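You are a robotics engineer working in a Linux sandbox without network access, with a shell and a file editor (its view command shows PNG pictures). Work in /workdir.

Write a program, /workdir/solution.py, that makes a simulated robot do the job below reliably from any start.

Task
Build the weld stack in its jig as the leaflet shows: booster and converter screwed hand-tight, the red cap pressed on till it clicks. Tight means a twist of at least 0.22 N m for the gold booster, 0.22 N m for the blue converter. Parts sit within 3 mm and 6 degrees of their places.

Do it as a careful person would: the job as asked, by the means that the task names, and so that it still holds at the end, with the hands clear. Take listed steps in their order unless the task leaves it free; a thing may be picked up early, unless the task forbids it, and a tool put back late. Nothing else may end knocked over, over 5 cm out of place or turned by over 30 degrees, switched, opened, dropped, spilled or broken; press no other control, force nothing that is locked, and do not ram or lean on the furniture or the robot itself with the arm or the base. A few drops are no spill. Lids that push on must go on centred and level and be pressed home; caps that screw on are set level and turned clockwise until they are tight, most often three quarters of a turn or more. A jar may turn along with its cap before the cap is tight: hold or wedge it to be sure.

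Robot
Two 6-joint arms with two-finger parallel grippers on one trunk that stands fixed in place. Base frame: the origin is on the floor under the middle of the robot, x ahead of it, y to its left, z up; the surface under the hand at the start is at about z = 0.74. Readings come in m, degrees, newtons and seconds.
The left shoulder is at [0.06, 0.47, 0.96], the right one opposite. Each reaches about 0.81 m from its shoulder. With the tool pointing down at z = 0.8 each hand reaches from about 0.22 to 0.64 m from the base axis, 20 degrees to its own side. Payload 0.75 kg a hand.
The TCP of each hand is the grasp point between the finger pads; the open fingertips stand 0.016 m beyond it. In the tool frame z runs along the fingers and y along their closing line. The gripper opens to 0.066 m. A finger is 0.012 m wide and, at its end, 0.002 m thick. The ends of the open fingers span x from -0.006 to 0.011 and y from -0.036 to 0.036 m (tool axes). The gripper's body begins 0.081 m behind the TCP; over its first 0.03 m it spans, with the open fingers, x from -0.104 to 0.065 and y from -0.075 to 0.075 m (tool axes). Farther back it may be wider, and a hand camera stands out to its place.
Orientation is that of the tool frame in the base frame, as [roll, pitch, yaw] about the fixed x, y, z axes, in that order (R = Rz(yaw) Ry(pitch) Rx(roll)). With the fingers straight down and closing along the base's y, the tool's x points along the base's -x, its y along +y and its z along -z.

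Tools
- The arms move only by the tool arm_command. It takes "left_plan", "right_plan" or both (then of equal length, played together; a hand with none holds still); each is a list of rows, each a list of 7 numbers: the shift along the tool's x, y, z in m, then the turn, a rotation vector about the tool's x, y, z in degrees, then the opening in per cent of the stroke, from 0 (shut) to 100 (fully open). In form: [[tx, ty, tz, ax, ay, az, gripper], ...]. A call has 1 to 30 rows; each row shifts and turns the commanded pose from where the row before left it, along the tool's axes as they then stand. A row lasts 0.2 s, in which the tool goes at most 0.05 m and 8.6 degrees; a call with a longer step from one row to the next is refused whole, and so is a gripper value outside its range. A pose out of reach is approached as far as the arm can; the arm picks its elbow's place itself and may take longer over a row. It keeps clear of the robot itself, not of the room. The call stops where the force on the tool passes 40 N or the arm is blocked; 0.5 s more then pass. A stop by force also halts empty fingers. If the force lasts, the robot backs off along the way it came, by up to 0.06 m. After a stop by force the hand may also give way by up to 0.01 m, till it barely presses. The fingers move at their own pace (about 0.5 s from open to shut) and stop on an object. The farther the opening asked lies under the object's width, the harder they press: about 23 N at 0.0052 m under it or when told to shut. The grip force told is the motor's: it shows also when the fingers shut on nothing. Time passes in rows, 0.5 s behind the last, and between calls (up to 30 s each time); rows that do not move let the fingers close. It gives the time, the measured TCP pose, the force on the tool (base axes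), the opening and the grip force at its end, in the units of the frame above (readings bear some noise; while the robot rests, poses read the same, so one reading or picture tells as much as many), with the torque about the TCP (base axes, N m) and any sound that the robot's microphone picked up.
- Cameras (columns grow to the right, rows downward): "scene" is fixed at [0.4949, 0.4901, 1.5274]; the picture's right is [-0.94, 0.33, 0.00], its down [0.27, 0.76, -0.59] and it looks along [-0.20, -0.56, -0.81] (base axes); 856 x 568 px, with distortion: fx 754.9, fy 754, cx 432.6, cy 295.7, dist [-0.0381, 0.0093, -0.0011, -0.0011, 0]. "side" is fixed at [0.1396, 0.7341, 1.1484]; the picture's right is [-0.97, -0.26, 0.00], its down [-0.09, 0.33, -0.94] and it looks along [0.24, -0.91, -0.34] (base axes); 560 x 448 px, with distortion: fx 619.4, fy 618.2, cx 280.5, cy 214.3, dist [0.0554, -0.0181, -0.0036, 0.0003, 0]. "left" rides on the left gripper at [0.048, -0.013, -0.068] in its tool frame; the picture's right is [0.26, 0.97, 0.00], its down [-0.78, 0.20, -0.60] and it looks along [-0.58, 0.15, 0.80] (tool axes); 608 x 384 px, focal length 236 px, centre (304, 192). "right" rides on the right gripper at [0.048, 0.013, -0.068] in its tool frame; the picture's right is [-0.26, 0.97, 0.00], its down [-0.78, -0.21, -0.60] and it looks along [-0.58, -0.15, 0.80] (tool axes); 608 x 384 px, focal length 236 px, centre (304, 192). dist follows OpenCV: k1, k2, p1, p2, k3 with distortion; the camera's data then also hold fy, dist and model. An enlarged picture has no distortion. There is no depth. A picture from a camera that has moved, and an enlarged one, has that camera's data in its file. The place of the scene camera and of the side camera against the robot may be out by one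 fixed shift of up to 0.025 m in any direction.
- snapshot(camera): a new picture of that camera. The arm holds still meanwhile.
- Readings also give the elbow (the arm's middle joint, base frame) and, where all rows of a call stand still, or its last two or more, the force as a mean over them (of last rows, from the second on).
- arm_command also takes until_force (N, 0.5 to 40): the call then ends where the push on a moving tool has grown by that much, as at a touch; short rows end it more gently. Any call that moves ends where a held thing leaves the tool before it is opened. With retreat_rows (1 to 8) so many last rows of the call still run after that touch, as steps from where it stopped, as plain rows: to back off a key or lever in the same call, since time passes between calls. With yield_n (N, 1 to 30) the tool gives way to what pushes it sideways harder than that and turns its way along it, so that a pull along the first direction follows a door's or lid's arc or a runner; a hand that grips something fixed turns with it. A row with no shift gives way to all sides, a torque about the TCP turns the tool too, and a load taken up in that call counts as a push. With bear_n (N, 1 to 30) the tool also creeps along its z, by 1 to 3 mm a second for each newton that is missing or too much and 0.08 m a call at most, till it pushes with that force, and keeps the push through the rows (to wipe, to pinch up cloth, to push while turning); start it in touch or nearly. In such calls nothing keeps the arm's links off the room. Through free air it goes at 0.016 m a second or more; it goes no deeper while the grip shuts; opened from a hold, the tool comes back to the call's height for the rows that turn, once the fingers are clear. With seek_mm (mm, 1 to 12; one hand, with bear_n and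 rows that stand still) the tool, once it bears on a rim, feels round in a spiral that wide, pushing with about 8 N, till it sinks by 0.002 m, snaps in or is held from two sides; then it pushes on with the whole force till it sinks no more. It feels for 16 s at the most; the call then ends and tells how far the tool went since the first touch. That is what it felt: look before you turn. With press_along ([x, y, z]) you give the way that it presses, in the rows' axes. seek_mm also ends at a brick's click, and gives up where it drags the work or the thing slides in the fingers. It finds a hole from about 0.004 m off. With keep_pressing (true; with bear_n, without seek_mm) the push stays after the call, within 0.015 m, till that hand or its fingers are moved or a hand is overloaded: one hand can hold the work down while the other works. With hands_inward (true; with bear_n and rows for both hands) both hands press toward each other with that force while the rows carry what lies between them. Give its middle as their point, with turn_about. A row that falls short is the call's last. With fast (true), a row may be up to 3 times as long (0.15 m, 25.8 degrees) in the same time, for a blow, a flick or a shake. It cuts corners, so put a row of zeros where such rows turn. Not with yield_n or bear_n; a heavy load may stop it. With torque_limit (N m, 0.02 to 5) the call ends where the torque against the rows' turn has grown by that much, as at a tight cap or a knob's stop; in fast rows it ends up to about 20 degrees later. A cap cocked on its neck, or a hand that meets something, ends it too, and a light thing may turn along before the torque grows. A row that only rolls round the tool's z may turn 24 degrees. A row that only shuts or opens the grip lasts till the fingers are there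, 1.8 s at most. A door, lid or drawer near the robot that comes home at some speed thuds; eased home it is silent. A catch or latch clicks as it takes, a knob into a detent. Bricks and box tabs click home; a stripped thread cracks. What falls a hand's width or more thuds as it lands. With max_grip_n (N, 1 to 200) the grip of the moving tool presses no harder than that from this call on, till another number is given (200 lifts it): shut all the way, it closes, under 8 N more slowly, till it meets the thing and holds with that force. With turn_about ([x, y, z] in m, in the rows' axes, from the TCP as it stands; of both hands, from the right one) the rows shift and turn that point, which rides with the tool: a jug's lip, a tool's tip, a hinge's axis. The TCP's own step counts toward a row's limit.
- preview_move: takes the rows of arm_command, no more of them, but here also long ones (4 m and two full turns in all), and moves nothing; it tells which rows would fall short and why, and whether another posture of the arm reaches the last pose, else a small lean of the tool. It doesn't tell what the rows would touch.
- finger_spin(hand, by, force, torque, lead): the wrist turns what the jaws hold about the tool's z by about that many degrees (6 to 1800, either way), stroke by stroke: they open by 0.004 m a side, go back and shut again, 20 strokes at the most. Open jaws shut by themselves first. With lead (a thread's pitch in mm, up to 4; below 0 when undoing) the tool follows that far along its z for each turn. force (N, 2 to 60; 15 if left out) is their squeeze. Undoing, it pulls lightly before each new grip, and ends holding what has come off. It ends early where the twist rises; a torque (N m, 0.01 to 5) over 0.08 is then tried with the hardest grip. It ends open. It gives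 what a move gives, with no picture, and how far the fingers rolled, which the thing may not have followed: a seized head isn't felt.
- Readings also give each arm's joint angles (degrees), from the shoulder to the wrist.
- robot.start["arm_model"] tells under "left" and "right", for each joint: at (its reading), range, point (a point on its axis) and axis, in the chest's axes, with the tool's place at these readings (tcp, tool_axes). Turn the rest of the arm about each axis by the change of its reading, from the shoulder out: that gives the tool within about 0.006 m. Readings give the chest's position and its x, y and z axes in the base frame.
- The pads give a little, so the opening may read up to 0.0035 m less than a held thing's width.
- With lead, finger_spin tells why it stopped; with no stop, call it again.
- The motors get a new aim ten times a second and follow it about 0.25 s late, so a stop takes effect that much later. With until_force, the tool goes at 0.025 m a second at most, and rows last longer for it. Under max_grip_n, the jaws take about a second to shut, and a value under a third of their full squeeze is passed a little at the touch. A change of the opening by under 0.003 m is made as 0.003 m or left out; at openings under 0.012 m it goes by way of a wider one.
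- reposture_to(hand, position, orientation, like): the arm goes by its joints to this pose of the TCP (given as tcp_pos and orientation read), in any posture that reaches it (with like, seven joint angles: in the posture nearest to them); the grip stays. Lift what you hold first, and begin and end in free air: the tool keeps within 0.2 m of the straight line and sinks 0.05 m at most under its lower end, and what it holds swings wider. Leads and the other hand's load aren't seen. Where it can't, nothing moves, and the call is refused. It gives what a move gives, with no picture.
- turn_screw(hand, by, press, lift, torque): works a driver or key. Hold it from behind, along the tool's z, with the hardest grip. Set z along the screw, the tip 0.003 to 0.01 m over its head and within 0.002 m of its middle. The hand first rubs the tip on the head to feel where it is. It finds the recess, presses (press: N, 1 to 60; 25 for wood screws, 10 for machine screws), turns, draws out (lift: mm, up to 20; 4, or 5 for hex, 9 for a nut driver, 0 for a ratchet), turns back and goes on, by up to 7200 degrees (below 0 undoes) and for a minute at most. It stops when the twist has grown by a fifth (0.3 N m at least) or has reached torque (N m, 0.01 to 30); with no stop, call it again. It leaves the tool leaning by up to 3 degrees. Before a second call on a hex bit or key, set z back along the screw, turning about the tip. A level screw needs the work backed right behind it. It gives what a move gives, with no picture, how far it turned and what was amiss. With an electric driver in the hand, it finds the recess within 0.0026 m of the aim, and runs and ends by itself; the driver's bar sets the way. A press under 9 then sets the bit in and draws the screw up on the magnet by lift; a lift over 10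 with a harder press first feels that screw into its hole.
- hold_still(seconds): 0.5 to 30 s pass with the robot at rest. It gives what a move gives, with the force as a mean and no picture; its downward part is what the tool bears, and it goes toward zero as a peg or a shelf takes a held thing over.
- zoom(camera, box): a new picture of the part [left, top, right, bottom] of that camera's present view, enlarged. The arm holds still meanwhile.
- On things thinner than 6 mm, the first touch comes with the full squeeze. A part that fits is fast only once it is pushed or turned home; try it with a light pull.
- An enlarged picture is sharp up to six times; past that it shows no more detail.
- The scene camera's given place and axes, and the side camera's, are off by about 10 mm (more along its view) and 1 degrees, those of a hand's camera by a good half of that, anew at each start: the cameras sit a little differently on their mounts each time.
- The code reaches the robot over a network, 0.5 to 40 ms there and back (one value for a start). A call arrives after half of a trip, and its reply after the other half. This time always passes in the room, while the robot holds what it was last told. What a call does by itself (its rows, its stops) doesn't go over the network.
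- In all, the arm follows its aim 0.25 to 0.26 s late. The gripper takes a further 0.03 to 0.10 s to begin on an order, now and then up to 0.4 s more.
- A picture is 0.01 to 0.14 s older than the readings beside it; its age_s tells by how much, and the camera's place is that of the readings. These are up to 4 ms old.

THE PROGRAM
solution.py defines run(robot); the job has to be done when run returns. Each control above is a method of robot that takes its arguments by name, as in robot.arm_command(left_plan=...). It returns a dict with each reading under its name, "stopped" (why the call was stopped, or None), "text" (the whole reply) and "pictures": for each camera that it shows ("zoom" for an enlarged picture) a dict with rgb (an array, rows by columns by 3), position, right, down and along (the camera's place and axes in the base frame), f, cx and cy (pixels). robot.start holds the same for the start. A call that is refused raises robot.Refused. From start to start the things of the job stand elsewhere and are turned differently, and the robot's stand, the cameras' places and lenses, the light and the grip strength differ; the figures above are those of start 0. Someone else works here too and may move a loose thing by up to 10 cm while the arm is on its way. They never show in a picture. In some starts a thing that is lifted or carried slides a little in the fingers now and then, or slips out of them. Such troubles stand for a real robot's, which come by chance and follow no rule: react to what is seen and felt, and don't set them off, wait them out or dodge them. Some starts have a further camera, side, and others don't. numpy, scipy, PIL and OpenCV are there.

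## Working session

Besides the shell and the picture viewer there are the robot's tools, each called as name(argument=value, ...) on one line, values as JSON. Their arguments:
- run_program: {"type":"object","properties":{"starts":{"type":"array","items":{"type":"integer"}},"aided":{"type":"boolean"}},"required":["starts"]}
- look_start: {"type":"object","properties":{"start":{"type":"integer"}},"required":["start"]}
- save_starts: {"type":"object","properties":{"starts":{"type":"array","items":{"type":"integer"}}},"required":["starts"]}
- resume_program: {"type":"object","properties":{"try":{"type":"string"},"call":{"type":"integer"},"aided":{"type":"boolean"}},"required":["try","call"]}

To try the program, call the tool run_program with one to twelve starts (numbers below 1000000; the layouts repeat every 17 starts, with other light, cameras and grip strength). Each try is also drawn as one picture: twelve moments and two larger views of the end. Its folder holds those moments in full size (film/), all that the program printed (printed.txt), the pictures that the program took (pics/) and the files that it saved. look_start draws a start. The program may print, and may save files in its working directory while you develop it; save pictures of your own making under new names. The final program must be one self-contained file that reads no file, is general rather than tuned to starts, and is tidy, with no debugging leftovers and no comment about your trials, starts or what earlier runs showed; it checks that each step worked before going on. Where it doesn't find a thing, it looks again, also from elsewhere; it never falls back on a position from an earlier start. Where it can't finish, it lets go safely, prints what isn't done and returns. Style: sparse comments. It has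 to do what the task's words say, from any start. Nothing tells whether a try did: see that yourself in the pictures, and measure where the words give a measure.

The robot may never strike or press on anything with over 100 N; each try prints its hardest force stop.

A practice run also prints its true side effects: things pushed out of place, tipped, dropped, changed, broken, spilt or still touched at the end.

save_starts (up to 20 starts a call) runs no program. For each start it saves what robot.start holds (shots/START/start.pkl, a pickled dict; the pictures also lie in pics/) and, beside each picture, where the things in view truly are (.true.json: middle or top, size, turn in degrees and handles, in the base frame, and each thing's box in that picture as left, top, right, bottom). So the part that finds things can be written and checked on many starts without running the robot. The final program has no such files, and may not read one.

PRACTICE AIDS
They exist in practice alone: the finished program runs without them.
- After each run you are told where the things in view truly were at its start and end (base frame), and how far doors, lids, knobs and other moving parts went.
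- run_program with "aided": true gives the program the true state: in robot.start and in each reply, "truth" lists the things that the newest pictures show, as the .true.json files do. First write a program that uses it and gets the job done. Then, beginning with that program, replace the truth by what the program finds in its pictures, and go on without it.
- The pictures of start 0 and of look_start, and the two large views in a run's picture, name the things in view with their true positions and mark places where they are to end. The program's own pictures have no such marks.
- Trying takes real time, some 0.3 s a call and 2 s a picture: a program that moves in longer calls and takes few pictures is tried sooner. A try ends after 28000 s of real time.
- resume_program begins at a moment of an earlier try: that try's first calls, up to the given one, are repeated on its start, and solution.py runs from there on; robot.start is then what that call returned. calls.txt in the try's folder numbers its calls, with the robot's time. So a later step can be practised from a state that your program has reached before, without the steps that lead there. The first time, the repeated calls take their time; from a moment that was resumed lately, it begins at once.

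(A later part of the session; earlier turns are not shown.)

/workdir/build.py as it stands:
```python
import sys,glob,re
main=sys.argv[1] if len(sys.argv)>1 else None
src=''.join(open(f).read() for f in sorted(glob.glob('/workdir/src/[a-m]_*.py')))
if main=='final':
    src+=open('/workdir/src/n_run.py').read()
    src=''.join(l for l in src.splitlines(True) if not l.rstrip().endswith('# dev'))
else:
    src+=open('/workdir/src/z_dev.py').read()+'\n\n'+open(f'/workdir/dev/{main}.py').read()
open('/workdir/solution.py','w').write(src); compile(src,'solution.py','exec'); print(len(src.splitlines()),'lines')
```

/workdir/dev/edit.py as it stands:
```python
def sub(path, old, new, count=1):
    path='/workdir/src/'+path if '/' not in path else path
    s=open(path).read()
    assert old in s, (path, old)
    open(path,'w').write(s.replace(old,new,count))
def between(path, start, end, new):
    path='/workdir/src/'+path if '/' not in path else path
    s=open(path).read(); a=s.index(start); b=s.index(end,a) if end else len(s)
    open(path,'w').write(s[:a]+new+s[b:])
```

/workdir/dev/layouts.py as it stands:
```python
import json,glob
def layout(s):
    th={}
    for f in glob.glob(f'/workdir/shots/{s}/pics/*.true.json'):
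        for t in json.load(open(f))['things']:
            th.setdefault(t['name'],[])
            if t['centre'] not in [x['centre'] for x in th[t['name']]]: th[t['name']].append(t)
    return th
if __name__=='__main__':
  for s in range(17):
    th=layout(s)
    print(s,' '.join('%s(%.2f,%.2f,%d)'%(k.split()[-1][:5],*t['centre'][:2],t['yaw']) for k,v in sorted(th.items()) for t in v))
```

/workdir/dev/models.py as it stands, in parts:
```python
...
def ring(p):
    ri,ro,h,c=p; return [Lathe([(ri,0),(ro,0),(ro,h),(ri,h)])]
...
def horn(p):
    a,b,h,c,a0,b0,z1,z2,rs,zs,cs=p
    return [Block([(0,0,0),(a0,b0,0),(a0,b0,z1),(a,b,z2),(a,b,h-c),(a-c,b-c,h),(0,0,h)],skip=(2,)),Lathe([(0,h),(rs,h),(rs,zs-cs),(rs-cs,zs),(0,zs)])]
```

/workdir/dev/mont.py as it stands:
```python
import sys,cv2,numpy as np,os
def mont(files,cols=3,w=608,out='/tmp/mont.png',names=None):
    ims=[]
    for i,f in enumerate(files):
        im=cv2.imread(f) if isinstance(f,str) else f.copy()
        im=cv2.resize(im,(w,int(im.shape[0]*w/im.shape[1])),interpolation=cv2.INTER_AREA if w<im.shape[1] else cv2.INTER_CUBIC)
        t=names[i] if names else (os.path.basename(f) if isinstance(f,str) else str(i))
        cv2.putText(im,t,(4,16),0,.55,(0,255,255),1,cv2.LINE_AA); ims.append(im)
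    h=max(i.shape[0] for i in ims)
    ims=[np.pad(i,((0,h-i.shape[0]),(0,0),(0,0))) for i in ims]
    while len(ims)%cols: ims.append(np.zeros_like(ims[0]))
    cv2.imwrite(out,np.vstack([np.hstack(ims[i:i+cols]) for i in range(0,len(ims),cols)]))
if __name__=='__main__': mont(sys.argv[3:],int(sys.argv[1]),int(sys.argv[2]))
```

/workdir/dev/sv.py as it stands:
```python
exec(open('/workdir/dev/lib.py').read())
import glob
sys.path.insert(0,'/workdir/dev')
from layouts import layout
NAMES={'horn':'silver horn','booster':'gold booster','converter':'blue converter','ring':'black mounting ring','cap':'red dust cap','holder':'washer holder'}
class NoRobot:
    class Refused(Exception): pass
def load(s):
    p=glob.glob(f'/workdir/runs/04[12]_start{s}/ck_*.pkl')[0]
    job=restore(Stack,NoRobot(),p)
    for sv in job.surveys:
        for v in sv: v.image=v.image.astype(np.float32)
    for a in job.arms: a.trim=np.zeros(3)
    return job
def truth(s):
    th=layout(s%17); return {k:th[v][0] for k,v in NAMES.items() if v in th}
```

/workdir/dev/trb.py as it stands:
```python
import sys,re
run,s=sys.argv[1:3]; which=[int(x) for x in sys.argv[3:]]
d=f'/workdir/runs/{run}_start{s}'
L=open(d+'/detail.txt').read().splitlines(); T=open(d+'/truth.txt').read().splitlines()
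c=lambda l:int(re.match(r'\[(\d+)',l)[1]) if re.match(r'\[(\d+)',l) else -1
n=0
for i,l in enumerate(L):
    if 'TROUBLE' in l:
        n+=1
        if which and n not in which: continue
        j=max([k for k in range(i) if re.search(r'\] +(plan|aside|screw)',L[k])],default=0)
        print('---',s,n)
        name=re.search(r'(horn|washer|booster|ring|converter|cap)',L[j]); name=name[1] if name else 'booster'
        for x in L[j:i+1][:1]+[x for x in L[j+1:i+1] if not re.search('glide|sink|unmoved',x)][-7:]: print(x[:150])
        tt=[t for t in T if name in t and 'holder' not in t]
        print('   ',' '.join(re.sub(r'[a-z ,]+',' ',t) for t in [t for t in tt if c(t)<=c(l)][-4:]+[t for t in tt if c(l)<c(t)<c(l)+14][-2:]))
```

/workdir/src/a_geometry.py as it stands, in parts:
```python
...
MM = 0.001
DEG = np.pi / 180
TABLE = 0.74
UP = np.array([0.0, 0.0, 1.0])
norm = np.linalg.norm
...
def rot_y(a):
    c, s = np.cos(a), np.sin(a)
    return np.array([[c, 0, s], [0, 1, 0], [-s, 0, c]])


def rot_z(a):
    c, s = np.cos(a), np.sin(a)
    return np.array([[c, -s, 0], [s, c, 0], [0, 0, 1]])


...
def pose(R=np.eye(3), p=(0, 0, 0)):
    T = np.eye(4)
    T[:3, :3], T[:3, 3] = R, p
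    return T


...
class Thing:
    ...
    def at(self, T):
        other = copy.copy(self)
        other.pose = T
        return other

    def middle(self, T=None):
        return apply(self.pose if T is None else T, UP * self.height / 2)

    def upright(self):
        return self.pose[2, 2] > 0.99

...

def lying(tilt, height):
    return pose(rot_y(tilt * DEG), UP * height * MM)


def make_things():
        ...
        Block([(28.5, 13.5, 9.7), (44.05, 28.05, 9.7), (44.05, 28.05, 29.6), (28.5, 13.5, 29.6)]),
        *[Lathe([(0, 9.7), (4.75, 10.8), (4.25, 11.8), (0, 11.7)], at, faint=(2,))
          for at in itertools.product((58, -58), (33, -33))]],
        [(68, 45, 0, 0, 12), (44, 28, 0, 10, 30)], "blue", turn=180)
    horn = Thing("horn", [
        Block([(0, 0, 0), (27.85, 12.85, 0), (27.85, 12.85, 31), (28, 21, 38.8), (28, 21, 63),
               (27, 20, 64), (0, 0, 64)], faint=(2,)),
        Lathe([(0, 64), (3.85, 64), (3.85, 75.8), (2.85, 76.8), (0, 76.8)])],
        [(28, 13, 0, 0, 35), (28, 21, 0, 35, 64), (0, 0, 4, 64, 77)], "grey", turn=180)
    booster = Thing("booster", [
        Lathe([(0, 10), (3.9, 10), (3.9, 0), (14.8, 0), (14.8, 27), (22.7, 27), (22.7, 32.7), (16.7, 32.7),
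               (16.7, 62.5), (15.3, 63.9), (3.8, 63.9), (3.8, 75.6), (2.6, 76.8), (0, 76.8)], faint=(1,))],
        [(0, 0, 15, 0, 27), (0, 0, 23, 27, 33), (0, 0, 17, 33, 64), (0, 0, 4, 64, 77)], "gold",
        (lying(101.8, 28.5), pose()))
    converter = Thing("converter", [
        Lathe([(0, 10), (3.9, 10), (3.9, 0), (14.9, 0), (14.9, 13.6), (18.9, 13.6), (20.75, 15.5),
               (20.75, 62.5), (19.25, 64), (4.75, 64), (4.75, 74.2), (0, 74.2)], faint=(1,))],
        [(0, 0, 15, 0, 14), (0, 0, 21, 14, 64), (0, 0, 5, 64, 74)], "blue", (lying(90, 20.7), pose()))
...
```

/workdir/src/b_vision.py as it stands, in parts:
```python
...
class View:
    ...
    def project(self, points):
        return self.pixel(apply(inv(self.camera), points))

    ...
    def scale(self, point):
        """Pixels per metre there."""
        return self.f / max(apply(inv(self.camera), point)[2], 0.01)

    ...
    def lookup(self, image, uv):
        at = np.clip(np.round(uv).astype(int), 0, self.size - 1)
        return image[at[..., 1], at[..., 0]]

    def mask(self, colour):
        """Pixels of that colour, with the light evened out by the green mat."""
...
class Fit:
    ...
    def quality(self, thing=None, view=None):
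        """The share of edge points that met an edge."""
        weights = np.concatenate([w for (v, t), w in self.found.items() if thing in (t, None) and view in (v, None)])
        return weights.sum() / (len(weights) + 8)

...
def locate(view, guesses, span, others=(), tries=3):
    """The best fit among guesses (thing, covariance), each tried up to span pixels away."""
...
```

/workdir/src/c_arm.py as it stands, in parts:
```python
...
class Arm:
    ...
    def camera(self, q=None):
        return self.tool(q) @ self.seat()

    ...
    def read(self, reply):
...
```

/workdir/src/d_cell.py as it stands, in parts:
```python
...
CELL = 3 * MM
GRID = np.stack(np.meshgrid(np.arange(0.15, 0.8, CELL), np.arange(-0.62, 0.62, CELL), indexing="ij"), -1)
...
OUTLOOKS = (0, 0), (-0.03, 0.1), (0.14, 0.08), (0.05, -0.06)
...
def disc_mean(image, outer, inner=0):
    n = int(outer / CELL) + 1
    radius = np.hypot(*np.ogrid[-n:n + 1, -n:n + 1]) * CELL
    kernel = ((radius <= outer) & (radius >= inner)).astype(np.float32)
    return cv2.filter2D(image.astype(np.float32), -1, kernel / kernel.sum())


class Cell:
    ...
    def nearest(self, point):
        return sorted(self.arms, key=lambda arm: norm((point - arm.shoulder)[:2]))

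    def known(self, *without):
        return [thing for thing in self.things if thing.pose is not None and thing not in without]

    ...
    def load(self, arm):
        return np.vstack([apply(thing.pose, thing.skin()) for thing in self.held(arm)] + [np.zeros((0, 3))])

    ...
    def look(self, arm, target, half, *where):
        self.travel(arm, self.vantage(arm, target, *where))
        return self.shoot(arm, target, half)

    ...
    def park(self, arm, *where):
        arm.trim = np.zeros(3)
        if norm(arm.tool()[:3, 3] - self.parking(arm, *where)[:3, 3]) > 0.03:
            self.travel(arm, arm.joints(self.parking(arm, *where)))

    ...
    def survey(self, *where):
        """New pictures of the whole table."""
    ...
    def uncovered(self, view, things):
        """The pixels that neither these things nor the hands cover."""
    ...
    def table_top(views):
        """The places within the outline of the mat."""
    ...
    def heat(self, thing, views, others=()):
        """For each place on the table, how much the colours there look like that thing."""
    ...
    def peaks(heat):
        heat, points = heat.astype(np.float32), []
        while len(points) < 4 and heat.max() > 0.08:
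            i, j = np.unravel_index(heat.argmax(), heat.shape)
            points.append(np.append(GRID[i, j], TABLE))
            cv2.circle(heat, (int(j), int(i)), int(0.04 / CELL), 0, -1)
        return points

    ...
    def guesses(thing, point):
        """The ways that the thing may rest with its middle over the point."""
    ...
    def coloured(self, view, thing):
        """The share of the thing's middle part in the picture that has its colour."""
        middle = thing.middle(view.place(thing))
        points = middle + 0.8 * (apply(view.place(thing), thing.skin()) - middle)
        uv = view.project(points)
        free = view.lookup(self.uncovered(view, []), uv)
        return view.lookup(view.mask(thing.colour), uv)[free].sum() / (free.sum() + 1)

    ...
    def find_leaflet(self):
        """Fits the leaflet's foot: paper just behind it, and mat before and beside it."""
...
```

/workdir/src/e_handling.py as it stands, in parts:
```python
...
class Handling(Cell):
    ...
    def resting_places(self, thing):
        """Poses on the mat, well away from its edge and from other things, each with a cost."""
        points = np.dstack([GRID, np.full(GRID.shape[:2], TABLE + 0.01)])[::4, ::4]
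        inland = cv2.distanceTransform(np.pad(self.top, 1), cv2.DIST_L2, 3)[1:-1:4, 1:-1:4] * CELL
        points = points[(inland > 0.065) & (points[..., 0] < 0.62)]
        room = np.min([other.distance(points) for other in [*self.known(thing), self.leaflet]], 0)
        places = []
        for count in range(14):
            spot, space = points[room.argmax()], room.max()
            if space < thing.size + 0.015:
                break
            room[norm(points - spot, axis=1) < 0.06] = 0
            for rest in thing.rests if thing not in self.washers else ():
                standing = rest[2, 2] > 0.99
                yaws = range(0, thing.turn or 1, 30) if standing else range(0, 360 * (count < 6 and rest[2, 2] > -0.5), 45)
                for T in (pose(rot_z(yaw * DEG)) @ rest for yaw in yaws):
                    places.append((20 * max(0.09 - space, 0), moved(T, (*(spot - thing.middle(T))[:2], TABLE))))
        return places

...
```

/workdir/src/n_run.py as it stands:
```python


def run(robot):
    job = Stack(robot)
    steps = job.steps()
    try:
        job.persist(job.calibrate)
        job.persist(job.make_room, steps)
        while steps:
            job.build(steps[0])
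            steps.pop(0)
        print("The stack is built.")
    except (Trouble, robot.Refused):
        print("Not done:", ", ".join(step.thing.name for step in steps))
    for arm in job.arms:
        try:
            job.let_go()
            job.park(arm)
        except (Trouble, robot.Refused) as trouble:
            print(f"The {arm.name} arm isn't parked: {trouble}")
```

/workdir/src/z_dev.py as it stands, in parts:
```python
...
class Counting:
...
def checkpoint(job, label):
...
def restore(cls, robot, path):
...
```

View /workdir/runs/045_start74/film.png

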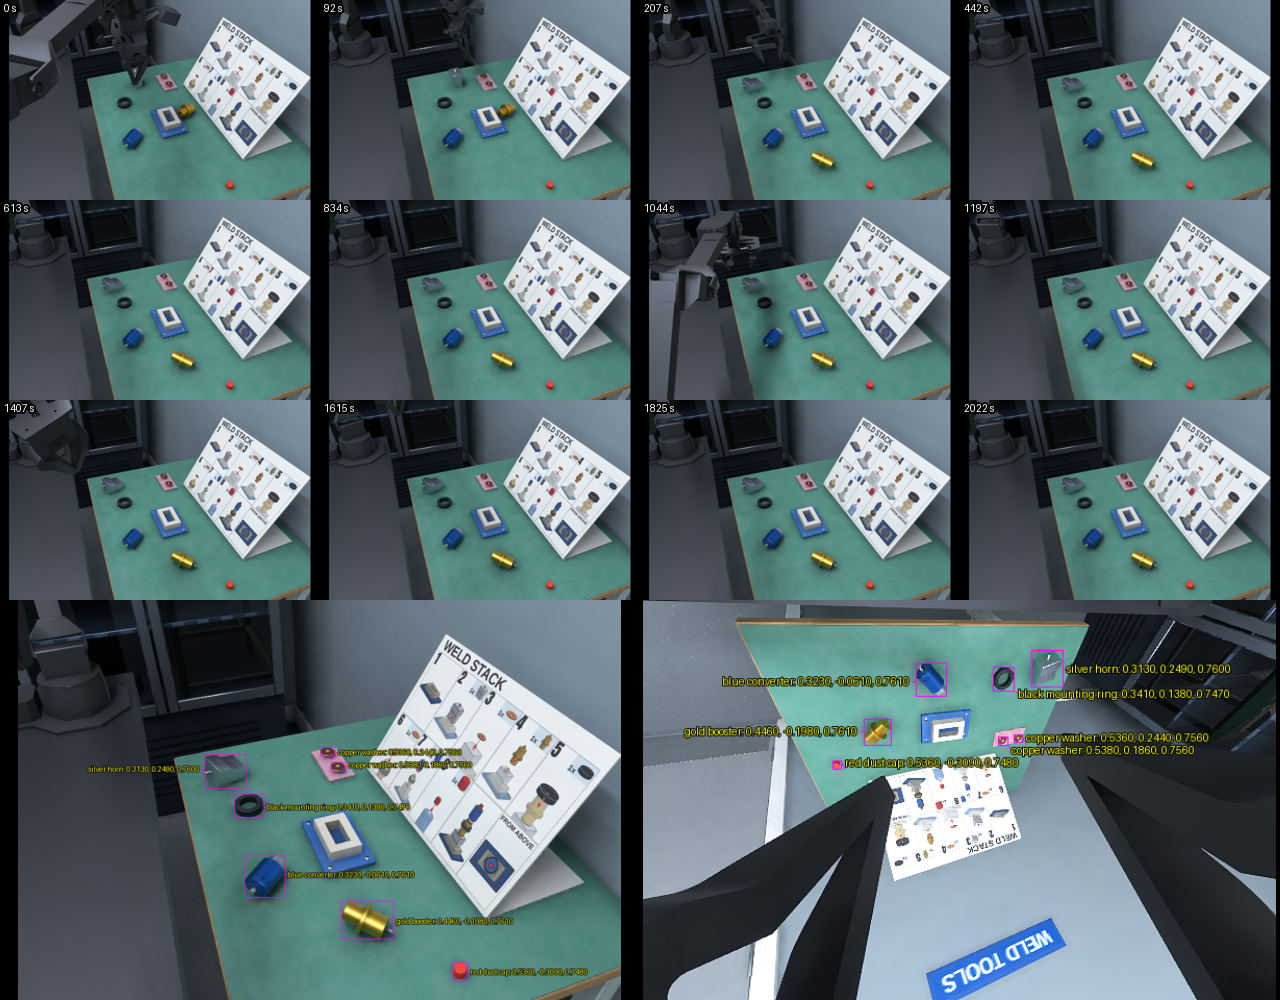

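```bash
cd /workdir && sed -n 180,190p runs/045_start74/calls.txt | cut -c1-330; ls runs/045_start74/ runs/045_start74/film; grep -h horn runs/045_start69/truth.txt | head -4; grep -h horn runs/04[34]_start*/truth.txt | awk '$NF>5' | head; ls runs/045_start74/dbg | sed -n 30,45p
```

```text
180 194.5 s snapshot
181 195.5 s hold_still
182 195.5 s snapshot
183 195.5 s snapshot
184 197.1 s arm_command
185 200.0 s reposture_to
186 201.0 s hold_still
187 201.0 s zoom
188 203.7 s hold_still
189 204.8 s arm_command
190 207.2 s hold_still
runs/045_start74/:
calls.txt
ck_75.pkl
dbg
detail.txt
film
film.png
log.txt
pics
printed.txt
solution.py
truth.txt

runs/045_start74/film:
00_0s.png
01_92s.png
02_207s.png
03_442s.png
04_613s.png
05_834s.png
06_1044s.png
07_1197s.png
08_1407s.png
09_1615s.png
10_1825s.png
11_2022s.png
[1] silver horn (0.443, 0.292, 0.778) 54.0 0
[118] silver horn (0.39, 0.297, 0.779) 47.0 1
[119] silver horn (0.389, 0.297, 0.779) 47.0 0
[157] silver horn (0.388, 0.297, 0.818) 47.0 1
[135] silver horn (0.521, -0.014, 0.926) 90.0 6
[171] silver horn (0.473, -0.154, 0.91) 90.0 7
[128] silver horn (0.419, -0.002, 0.92) -89.0 7
[128] silver horn (0.472, -0.152, 0.912) 90.0 6
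[130] silver horn (0.525, 0.29, 0.824) -35.0 12
[131] silver horn (0.544, 0.223, 0.835) -43.0 17
[132] silver horn (0.471, -0.014, 0.923) -90.0 6
[183] silver horn (0.472, -0.103, 0.914) 91.0 7
[130] silver horn (0.519, -0.054, 0.921) 90.0 6
[126] silver horn (0.507, 0.236, 0.878) -123.0 6
0101_0_inspect.png
0106_0_before.png
0151_0_held.png
0178_0_scene.png
0183_0_scene.png
0187_0_before.png
0197_0_scene.png
0200_0_inspect.png
0204_0_inspect.png
0208_0_inspect.png
0211_0_inspect.png
0215_0_inspect.png
0219_0_inspect.png
0223_0_inspect.png
0227_0_inspect.png
0231_0_inspect.png
```

```bash
cd /workdir && python3 dev/trb.py 045 72; python3 dev/trb.py 045 77; grep -h HEARD runs/045_start*/log.txt | sed 's/.*HEARD//' | sort | uniq -c; cat dev/lib.py; cat dev/ev_plan.py
```

```text
--- 72 1
[504 549s] plan booster cost 0.2 take 0.2 left 25 0 True [0.5093 0.0393 0.8156] [0. 0. 1.]
[508 554s] before booster | booster 0.74
[508 554s]   moved by [-0.675   0.0649  0.6535] colour 0.7835051546391752
[525 576s] short 0.3 miss [ 0.2 -0.2 -0.3  0.  -0.1  0.3]
[528 578s]   opening 32.8 for 34.0
[529 581s]   opening 32.8 for 34.0
[533 584s] TROUBLE the left arm was stopped: stopped (left hand): the held thing left the tool; the commanded pose is now the measured one
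    [530] (0.622 0.322 0.823) 178.0 0 [531] (0.62 0.301 0.827) 174.0 1 [532] (0.619 0.26 0.781) 172.0 27 [533] (0.607 0.22 0.762) -177.0 101 [534] (0.603 0.219 0.761) -178.0 101
--- 77 1
[899 1047s] plan ring cost 2.5 take 2.4 right 25 0 True [ 0.4643 -0.1647  0.8483] [0. 0. 1.]
[903 1052s] before ring | ring 0.74
[903 1052s]   moved by [0.5114 0.9961 0.8074] colour 0.88
[921 1075s] short -1.7 miss [ 0.9  0.4  1.7  0.2 -0.1  0.2]
[923 1077s]   opening 0.0 for 54.0
[923 1077s] TROUBLE the ring isn't between the fingers
    [1] (0.313 0.105 0.747) 68.0 0 [904] (0.312 0.099 0.747) 68.0 0 [905] (0.299 0.016 0.747) 66.0 0
     11  snap
import sys,glob
src=''.join(open(f).read() for f in sorted(glob.glob('/workdir/src/[a-m]_*.py')))+open('/workdir/src/z_dev.py').read()
exec(compile(src,'lib','exec'),globals())
exec(open('/workdir/dev/sv.py').read())
VERBOSE[0]=None
import json; DIRS=json.load(open('/workdir/dev/dirs.json'))
seed=int(sys.argv[1]); shift=float(sys.argv[2]); rng=np.random.default_rng(seed)
for s in (map(int,sys.argv[3:]) if sys.argv[3:] else range(17,34)):
    old=load(s); tr=truth(s)
    if 'holder' not in tr: tr['holder']=dict(centre=[0.621,0.175],yaw=-98)
    job=old; new=make_things()
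    jp=job.jig.pose
    (job.jig, job.horn, job.booster, job.converter, job.ring, job.cap, job.washers, job.holder, job.leaflet)=new
    job.things=[job.jig,job.holder,job.horn,job.booster,job.converter,job.ring,job.cap,*job.washers]; job.jig.pose=jp
    job.overview=job.surveys[0]; job.find_leaflet(); job.top=job.table_top(sum(job.surveys,[])); job.floor=TABLE
    def put(t,xy,yaw):
        T=pose(rot_z(yaw))@t.rests[0]; t.pose=moved(T,(*(xy-t.middle(T)[:2]),TABLE))
        if t is job.holder:
            for w,x in zip(job.washers,(29,-29)): w.pose=t.pose@pose(p=(x*MM,0,15*MM))
    for n,t in tr.items():
        put(getattr(job,n),np.array(t['centre'][:2]),(t['yaw']*DEG if n in('horn','holder') else rng.uniform(0,7) if seed else DIRS[str(s)].get(n,0)))
    if shift:
      for n,t in tr.items():
        th=getattr(job,n); keep=th.pose
        for _ in range(100):
            a=rng.uniform(0,7); xy=np.array(t['centre'][:2])+shift*rng.uniform(.5,1)*np.array([np.cos(a),np.sin(a)]); put(th,xy,t['yaw']*DEG+rng.uniform(-.5,.5))
            sk=apply(th.pose,th.skin()); idx=np.round((sk[:,:2]-GRID[0,0])/CELL).astype(int)
            if idx.min()>=0 and job.top[idx[:,0],idx[:,1]].all() and min(o.distance(sk).min() for o in job.known(th,*job.washers)+[job.leaflet])>0.012: break
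        else: put(th,np.array(t['centre'][:2]),t['yaw']*DEG)
    out=[]; t0=time.time()
    for t in job.hemmed_in(job.steps()):
        m=job.plan_aside(t); out.append('EARLY '+t.name[:4]+(f' {m[0].name[0]}{m[1].pitch}' if m else ' none'))
        if m: t.pose=m[3]
    for step in job.steps():
        t=step.thing; txt=t.name[:4]
        try:
            for k in range(5):
                t,(arm,g,start,goal,last)=job.next_move(step); txt+='' if t is step.thing else ' ASIDE-'+t.name[:4]
                c=job.access(arm,t,start,g)[0]; c2=job.access(arm,t,goal,g,step.gate+0.041 if last else 0.04)[0]
                txt+=f' {arm.name[0]}{g.pitch}{"s" if g.spin else ""}({c:.1f},{c2:.1f})'; t.pose=goal
                if last: break
            else: txt+=' LOOP'
        except Trouble as e:
            txt+=' FAIL'; t=step.thing; t.pose=step.seat()
        job.built.append(t)
        if step.loose:
            try:
                job.park=lambda *a:None
                _,arm,g=job.station(step); txt+=f' [{arm.name[0]}{g.pitch}'
                if t is not job.cap: txt+=' %d'%(np.ptp(job.sweep(arm,step,g))/DEG)
                txt+=']'
            except Trouble: txt+=' NOSTATION'
        out.append(txt)
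    print(s,'|'.join(out),'%.0fs'%(time.time()-t0),flush=True)
```

```bash
cd /workdir && python3 - <<'E'
exec(open('dev/edit.py').read())
sub('a_geometry.py','''def lying(tilt, height):
    return pose(rot_y(tilt * DEG), UP * height * MM)''','''def lying(tilt, height, roll=0):
    return pose(rot_y(tilt * DEG) @ rot_z(roll * DEG), UP * height * MM)''')
sub('a_geometry.py','''(0, 0, 4, 64, 77)], "grey", turn=180)''','''(0, 0, 4, 64, 77)], "grey",
        (pose(), lying(78.1, 12.6, 90), lying(90, 28)), turn=180)''')
sub('e_handling.py','''            for rest in thing.rests if thing not in self.washers else ():
                standing = rest[2, 2] > 0.99
                yaws = range(0, thing.turn or 1, 30) if standing else range(0, 360 * (count < 6 and rest[2, 2] > -0.5), 45)
''','''            for rest in thing.rests if thing not in self.washers else ():
                standing = rest[2, 2] > 0.99
                yaws = range(0, thing.turn or 1, 30) if standing else range(0, 360 * (count < 6 and not thing.upright()), 45)
''')
E
sed -i 's#^RESUME=.*#RESUME="/workdir/runs/045_start74/ck_75.pkl"#' dev/full.py; python3 build.py full; sed -i 's#^RESUME=.*#RESUME=None#' dev/full.py
```

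```text
1887 lines
```

resume_program(try="045_start74", call=187, aided=true)

```text
start 74: the program ran to its end; ended at 2262 s after 1655 calls; force stops 0; side effects: none; picture: runs/046_start74/film.png
truly, at the start (base frame, m): silver horn middle [0.417, 0.245, 0.778], turned 98.0 degrees; copper washer middle [0.536, 0.244, 0.756], turned -88.0 degrees; black mounting ring middle [0.341, 0.138, 0.747], turned 149.0 degrees; copper washer middle [0.538, 0.186, 0.756], turned -88.0 degrees; gold booster middle [0.54, 0.005, 0.761], turned 23.0 degrees; blue converter middle [0.323, -0.061, 0.761], turned 42.0 degrees; red dust cap middle [0.536, -0.309, 0.748], turned 108.0 degrees; washer holder middle [0.537, 0.215, 0.749], turned -88.0 degrees; leaflet middle [0.704, -0.027, 0.873], turned -87.0 degrees
truly, at the end (base frame, m): silver horn middle [0.313, 0.249, 0.76], turned 107.0 degrees; copper washer middle [0.536, 0.244, 0.756], turned -88.0 degrees; black mounting ring middle [0.341, 0.138, 0.747], turned 149.0 degrees; copper washer middle [0.538, 0.186, 0.756], turned -88.0 degrees; gold booster middle [0.446, -0.198, 0.761], turned 12.0 degrees; blue converter middle [0.323, -0.061, 0.761], turned 42.0 degrees; red dust cap middle [0.536, -0.309, 0.748], turned 108.0 degrees
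Trouble: the horn isn't to be seen
Trouble: the horn isn't to be seen
Trouble: the horn isn't to be seen
Trouble: the horn isn't to be seen
Trouble: the horn isn't to be seen
Trouble: the horn isn't to be seen
Trouble: the horn isn't to be seen
Trouble: the horn isn't to be seen
RESULT failed the horn isn't to be seen
cpu 159 wall 1466
```

```bash
cd /workdir && head -24 runs/046_start74/log.txt | cut -c1-150; python3 dev/mont.py 3 420 $(ls runs/046_start74/dbg/*inspect* | head -12); ls runs/046_start74/pics | head -30; cat dev/sv.py
```

```text
[80 203s] scene | jig 0.75
[80 203s] leaflet [ 0.608  -0.0404  0.05  ] 129.0
[84 207s] inspect holder colour 0.96 | holder 0.73
[90 212s] inspect ring colour 0.08 | ring 0.21
[94 218s] inspect ring colour 0.52 | ring 0.26
[98 223s] inspect ring colour 0.72 | ring 0.77
[101 225s] inspect horn colour 0.04 | horn 0.29
[105 231s] inspect horn colour 0.15 | horn 0.35
[109 236s] inspect horn colour 0.00 | horn 0.29
[113 242s] inspect horn colour 0.53 | horn 0.32
[117 247s] inspect horn colour 0.00 | horn 0.25
[121 252s] inspect horn colour 0.05 | horn 0.29
[125 257s] inspect horn colour 0.04 | horn 0.27
[129 262s] inspect horn colour 0.00 | horn 0.28
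[135 266s] scene | jig 0.75
[138 269s] inspect horn colour 0.04 | horn 0.31
[142 274s] inspect horn colour 0.53 | horn 0.32
[146 280s] inspect horn colour 0.00 | horn 0.28
[150 285s] inspect horn colour 0.53 | horn 0.33
[154 291s] inspect horn colour 0.66 | horn 0.26
[158 296s] inspect horn colour 0.70 | horn 0.32
[162 302s] inspect horn colour 0.00 | horn 0.29
[166 307s] inspect horn colour 0.01 | horn 0.34
[174 314s] scene | jig 0.76
1001_zoom.json
1001_zoom.png
1005_zoom.json
1005_zoom.png
1009_zoom.json
1009_zoom.png
1013_zoom.json
1013_zoom.png
1017_zoom.json
1017_zoom.png
1021_zoom.json
1021_zoom.png
1025_zoom.json
1025_zoom.png
1029_zoom.json
1029_zoom.png
1034_right.json
1034_right.png
1036_left.json
1036_left.png
1037_scene.json
1037_scene.png
1040_zoom.json
1040_zoom.png
1044_zoom.json
1044_zoom.png
1048_zoom.json
1048_zoom.png
1052_zoom.json
1052_zoom.png
exec(open('/workdir/dev/lib.py').read())
import glob
sys.path.insert(0,'/workdir/dev')
from layouts import layout
NAMES={'horn':'silver horn','booster':'gold booster','converter':'blue converter','ring':'black mounting ring','cap':'red dust cap','holder':'washer holder'}
class NoRobot:
    class Refused(Exception): pass
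def load(s):
    p=glob.glob(f'/workdir/runs/04[12]_start{s}/ck_*.pkl')[0]
    job=restore(Stack,NoRobot(),p)
    for sv in job.surveys:
        for v in sv: v.image=v.image.astype(np.float32)
    for a in job.arms: a.trim=np.zeros(3)
    return job
def truth(s):
    th=layout(s%17); return {k:th[v][0] for k,v in NAMES.items() if v in th}
```

View /tmp/mont.png

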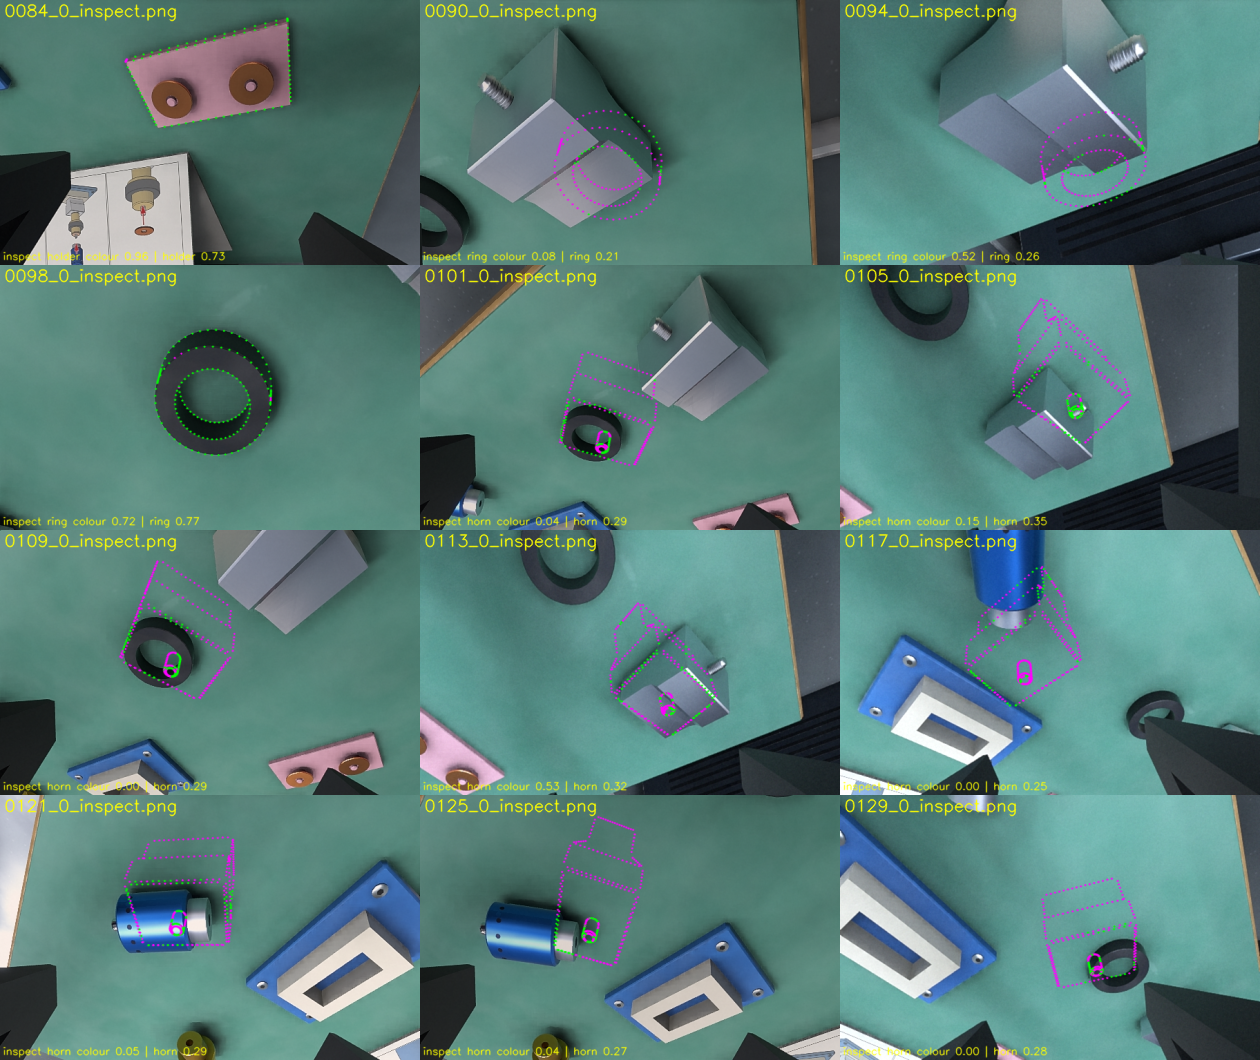

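```bash
cd /workdir && cat > dev/lyinghorn.py <<'E'
def run(robot):
    job=restore(Stack,Counting(robot),"/workdir/runs/045_start74/ck_75.pkl")
    job.horn.rests=make_things()[1].rests
    job.surveys=[]
    for where in OUTLOOKS:
        job.survey(*where); job.surveys.append(job.overview)
    job.find_leaflet()
    job.close=[]
    p=np.array([0.313,0.249,0.74])
    for arm,swing in zip(job.nearest(p),(0,10)):
        job.close.append(job.look(arm,p+(0.012,-0.015,0.03),job.horn.size+0.035,0.24,swing,22)); job.park(arm)
    checkpoint(job,'x')
E
python3 build.py lyinghorn
```

```text
1875 lines
```

resume_program(try="045_start74", call=187, aided=true)

```text
start 74: the program ran to its end; ended at 232 s after 34 calls; force stops 0; side effects: none; picture: runs/047_start74/film.png
truly, at the start (base frame, m): silver horn middle [0.417, 0.245, 0.778], turned 98.0 degrees; copper washer middle [0.536, 0.244, 0.756], turned -88.0 degrees; black mounting ring middle [0.341, 0.138, 0.747], turned 149.0 degrees; copper washer middle [0.538, 0.186, 0.756], turned -88.0 degrees; gold booster middle [0.54, 0.005, 0.761], turned 23.0 degrees; blue converter middle [0.323, -0.061, 0.761], turned 42.0 degrees; red dust cap middle [0.536, -0.309, 0.748], turned 108.0 degrees; washer holder middle [0.537, 0.215, 0.749], turned -88.0 degrees; leaflet middle [0.704, -0.027, 0.873], turned -87.0 degrees
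truly, at the end (base frame, m): silver horn middle [0.313, 0.249, 0.76], turned 107.0 degrees; copper washer middle [0.536, 0.244, 0.756], turned -88.0 degrees; black mounting ring middle [0.341, 0.138, 0.747], turned 149.0 degrees; copper washer middle [0.538, 0.186, 0.756], turned -88.0 degrees; gold booster middle [0.446, -0.198, 0.761], turned 12.0 degrees; blue converter middle [0.323, -0.061, 0.761], turned 42.0 degrees; red dust cap middle [0.536, -0.309, 0.748], turned 108.0 degrees
```

```bash
cd /workdir && ls dev; cat > /tmp/lh.py <<'E'
exec(open('/workdir/dev/sv.py').read())
job=restore(Stack,NoRobot(),glob.glob('/workdir/runs/047_start74/ck_*.pkl')[0])
T=pose(p=(0.341,0.138,TABLE)); job.ring.pose=T
ims=[]
for sv in job.surveys:
    h=job.heat(job.horn,sv,job.known(*job.washers))
    print([(p[:2].round(3),round(float(h[norm(GRID-p[:2],axis=2)<.002].max()),2)) for p in job.peaks(h)])
for v in job.surveys[0]:
    c=v.project(np.array([0.313,0.249,0.76])).astype(int)
    im=v.rgb[:,:,::-1].copy(); m=v.mask('grey'); im2=im.copy(); im2[m]=(255,0,255); im2[v.mask('mat')]=(0,90,0)
    pad=lambda i:np.pad(i,((60,60),(60,60),(0,0)))[c[1]:c[1]+120,c[0]:c[0]+120]
    ims.append(cv2.resize(np.vstack([pad(im),pad(im2)]),None,fx=3,fy=3,interpolation=cv2.INTER_NEAREST))
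cv2.imwrite('/tmp/mont.png',np.hstack(ims))
for v in job.close:
    for p in ([0.325,0.234,TABLE],[0.313,0.249,TABLE],[0.29,0.26,TABLE]):
        p=np.array(p); t0=time.time()
        fit=locate(v,job.guesses(job.horn,p),25*MM*v.scale(p),job.known(job.horn),tries=5)
        f=job.horn.at(fit.pose(fit.things[0])); print('%.2f'%fit.quality(),'%.2f'%job.coloured(v,f),f.middle(),f.pose[:3,2],'%.1fs'%(time.time()-t0))
E
python3 /tmp/lh.py
```

```text
__pycache__
ana1.py
ana2.py
ana3.py
ana4.py
col1.py
collect.py
dirs.json
edit.py
ev_fingers.py
ev_heat.py
ev_pick.py
ev_plan.py
exp1.py
exp2.py
exp3.py
exp4.py
exp5.py
exp6.py
exp7.py
exp8.py
full.py
kin.py
layouts.py
lib.py
lyinghorn.py
models.py
mont.py
plot.py
shape.py
side.py
stat.py
sv.py
t1.py
t2.py
t3.py
t4.py
trb.py
truedir.py
vis.py
[(array([0.3  , 0.208]), 0.61), (array([0.336, 0.19 ]), 0.39), (array([ 0.342, -0.017]), 0.27), (array([0.351, 0.022]), 0.26)]
[(array([0.309, 0.229]), 0.58), (array([0.33 , 0.196]), 0.35), (array([0.291, 0.193]), 0.33), (array([0.33 , 0.262]), 0.27)]
[(array([0.306, 0.199]), 0.52), (array([0.303, 0.238]), 0.4), (array([0.324, 0.271]), 0.35), (array([0.345, 0.193]), 0.3)]
[(array([0.306, 0.223]), 0.57), (array([0.327, 0.19 ]), 0.34), (array([0.312, 0.262]), 0.32), (array([0.288, 0.187]), 0.25)]Traceback (most recent call last):
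  File "/tmp/lh.py", line 12, in <module>
    ims.append(cv2.resize(np.vstack([pad(im),pad(im2)]),None,fx=3,fy=3,interpolation=cv2.INTER_NEAREST))
               ~~~~~~~~~~^^^^^^^^^^^^^^^^^^^^^^^^^^^^^^^^^^^^^^^^^^^^^^^^^^^^^^^^^^^^^^^^^^^^^^^^^^^^^^
cv2.error: OpenCV(4.12.0) /io/opencv/modules/imgproc/src/resize.cpp:4208: error: (-215:Assertion failed) !ssize.empty() in function 'resize'
```

View /tmp/mont.png

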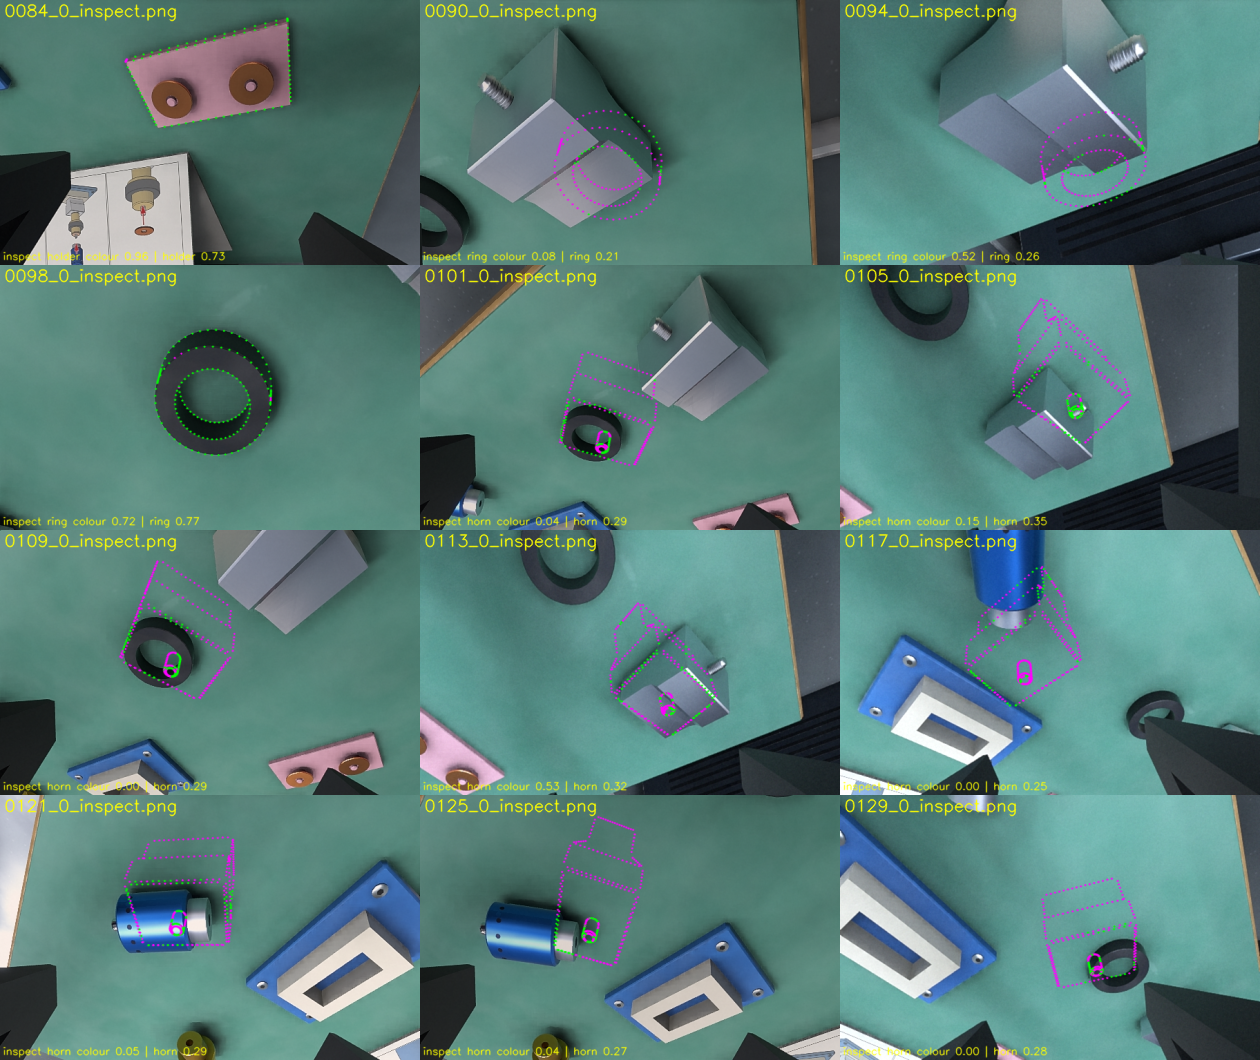

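```bash
cd /workdir && python3 - <<'E'
exec(open('dev/edit.py').read())
between('d_cell.py','    def heat(self','    @staticmethod\n    def peaks','''    def heat(self, thing, views, others=()):
        """For each place on the table, how much the colours there look like that thing."""
        cover = [t for t in (self.jig, self.leaflet, *self.built, *others) if t.pose is not None and t is not thing]
        radius = 0.8 * thing.radius + 2 * MM if thing is not self.horn else 20 * MM
        rim = 1.25 * thing.size + 6 * MM
        levels = TABLE + np.array((64 * MM, 30 * MM) if thing is self.horn else [min(thing.height / 2, 22 * MM)])
        (total, weight), top = np.zeros((2, len(levels), *GRID.shape[:2])), self.table_top(views)
        for view, (k, z) in itertools.product(views, enumerate(levels)):
            eye = view.camera[:3, 3]
            uv = view.project(np.dstack([GRID, np.full(GRID.shape[:2], z)]))
            behind = (eye[:2] + (GRID - eye[:2]) * (eye[2] - TABLE) / (eye[2] - z) - GRID[0, 0]) / CELL
            free = view.lookup(self.uncovered(view, cover), uv)
            free &= cv2.remap(top, behind[..., ::-1].astype(np.float32), None, cv2.INTER_NEAREST) > 0
            colour = view.lookup(view.mask(thing.colour), uv) & free
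            around = disc_mean(colour, rim + 12 * MM, rim) / (disc_mean(free, rim + 12 * MM, rim) + 0.05)
            total[k] += np.maximum(disc_mean(colour, radius) - 0.7 * around, 0)
            weight[k] += disc_mean(free, radius)
        return (total / (weight + 0.5)).max(0)

''')
E
cat > /tmp/lh.py <<'E'
exec(open('/workdir/dev/sv.py').read())
job=restore(Stack,NoRobot(),glob.glob('/workdir/runs/047_start74/ck_*.pkl')[0])
T=pose(p=(0.341,0.138,TABLE)); job.ring.pose=T
def rep(job,sv,c):
    h=job.heat(job.horn,sv,job.known(*job.washers))
    p=job.peaks(h); there=h[norm(GRID-c,axis=2)<.008].max()
    return '%2.0fmm %.2f/%.2f'%(norm(p[0][:2]-c)/MM if p else 99,there,h.max())
print([rep(job,sv,np.array([.313,.249])) for sv in job.surveys])
for v in job.close:
    for p in ([0.325,0.234,TABLE],[0.313,0.249,TABLE],[0.29,0.26,TABLE]):
        p=np.array(p); t0=time.time()
        fit=locate(v,job.guesses(job.horn,p),25*MM*v.scale(p),job.known(job.horn),tries=5)
        f=job.horn.at(fit.pose(fit.things[0])); print('%.2f'%fit.quality(),'%.2f'%job.coloured(v,f),f.middle(),f.pose[:3,2],'%.1fs'%(time.time()-t0))
for s in range(17,34):
    job=load(s); tr=truth(s); job.overview=job.surveys[0]; job.find_leaflet(); job.ring.pose=pose(p=(*tr['ring']['centre'][:2],TABLE))
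    print(s,[rep(job,sv,np.array(tr['horn']['centre'][:2])) for sv in job.surveys])
E
python3 /tmp/lh.py
```

```text
['24mm 0.75/0.77', ' 5mm 0.80/0.80', ' 4mm 0.84/0.84', ' 9mm 0.80/0.81']
0.63 0.75 [0.3196 0.246  0.7606] [-0.9366 -0.2811  0.2092] 0.7s
0.64 0.77 [0.3196 0.246  0.7606] [-0.9369 -0.2803  0.2088] 0.6s
0.35 0.63 [0.3065 0.2391 0.7605] [ 0.7592 -0.6175  0.2056] 0.5s
0.73 0.75 [0.3202 0.2482 0.7605] [-0.9343 -0.2899  0.2076] 0.7s
0.73 0.75 [0.3202 0.2482 0.7605] [-0.9343 -0.2899  0.2076] 0.6s
0.36 0.04 [0.2747 0.2964 0.7606] [-0.887   0.4125  0.2075] 0.6s
17 [' 5mm 0.80/0.80', '174mm 0.00/0.37', '13mm 0.73/0.73']
18 ['14mm 0.80/0.81', '14mm 0.81/0.82', '16mm 0.78/0.78']
19 [' 4mm 0.83/0.83', ' 4mm 0.84/0.84', ' 4mm 0.77/0.77']
20 ['17mm 0.51/0.55', '13mm 0.49/0.53', '11mm 0.53/0.58']
21 [' 7mm 0.85/0.85', '14mm 0.67/0.67', ' 6mm 0.73/0.73']
22 ['11mm 0.86/0.86', '20mm 0.66/0.67', '27mm 0.67/0.67']
23 [' 6mm 0.84/0.84', '16mm 0.82/0.82', ' 6mm 0.80/0.80']
24 [' 8mm 0.72/0.72', ' 8mm 0.81/0.81', ' 5mm 0.80/0.80']
25 [' 7mm 0.85/0.85', '29mm 0.66/0.67', '28mm 0.66/0.67']
26 ['12mm 0.84/0.85', '24mm 0.66/0.67', '24mm 0.66/0.67']
27 [' 5mm 0.86/0.86', '43mm 0.67/0.67', '14mm 0.67/0.67']
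28 ['16mm 0.79/0.79', '16mm 0.79/0.80', '14mm 0.80/0.80']
29 ['10mm 0.85/0.85', ' 3mm 0.84/0.84', '13mm 0.83/0.83']
30 ['12mm 0.79/0.79', '28mm 0.09/0.22', ' 6mm 0.71/0.71']
31 [' 1mm 0.86/0.86', ' 7mm 0.67/0.67', ' 7mm 0.67/0.67']
32 [' 6mm 0.80/0.80', '12mm 0.48/0.57', ' 9mm 0.56/0.59']
33 [' 5mm 0.82/0.82', ' 5mm 0.84/0.84', '10mm 0.78/0.79']
```

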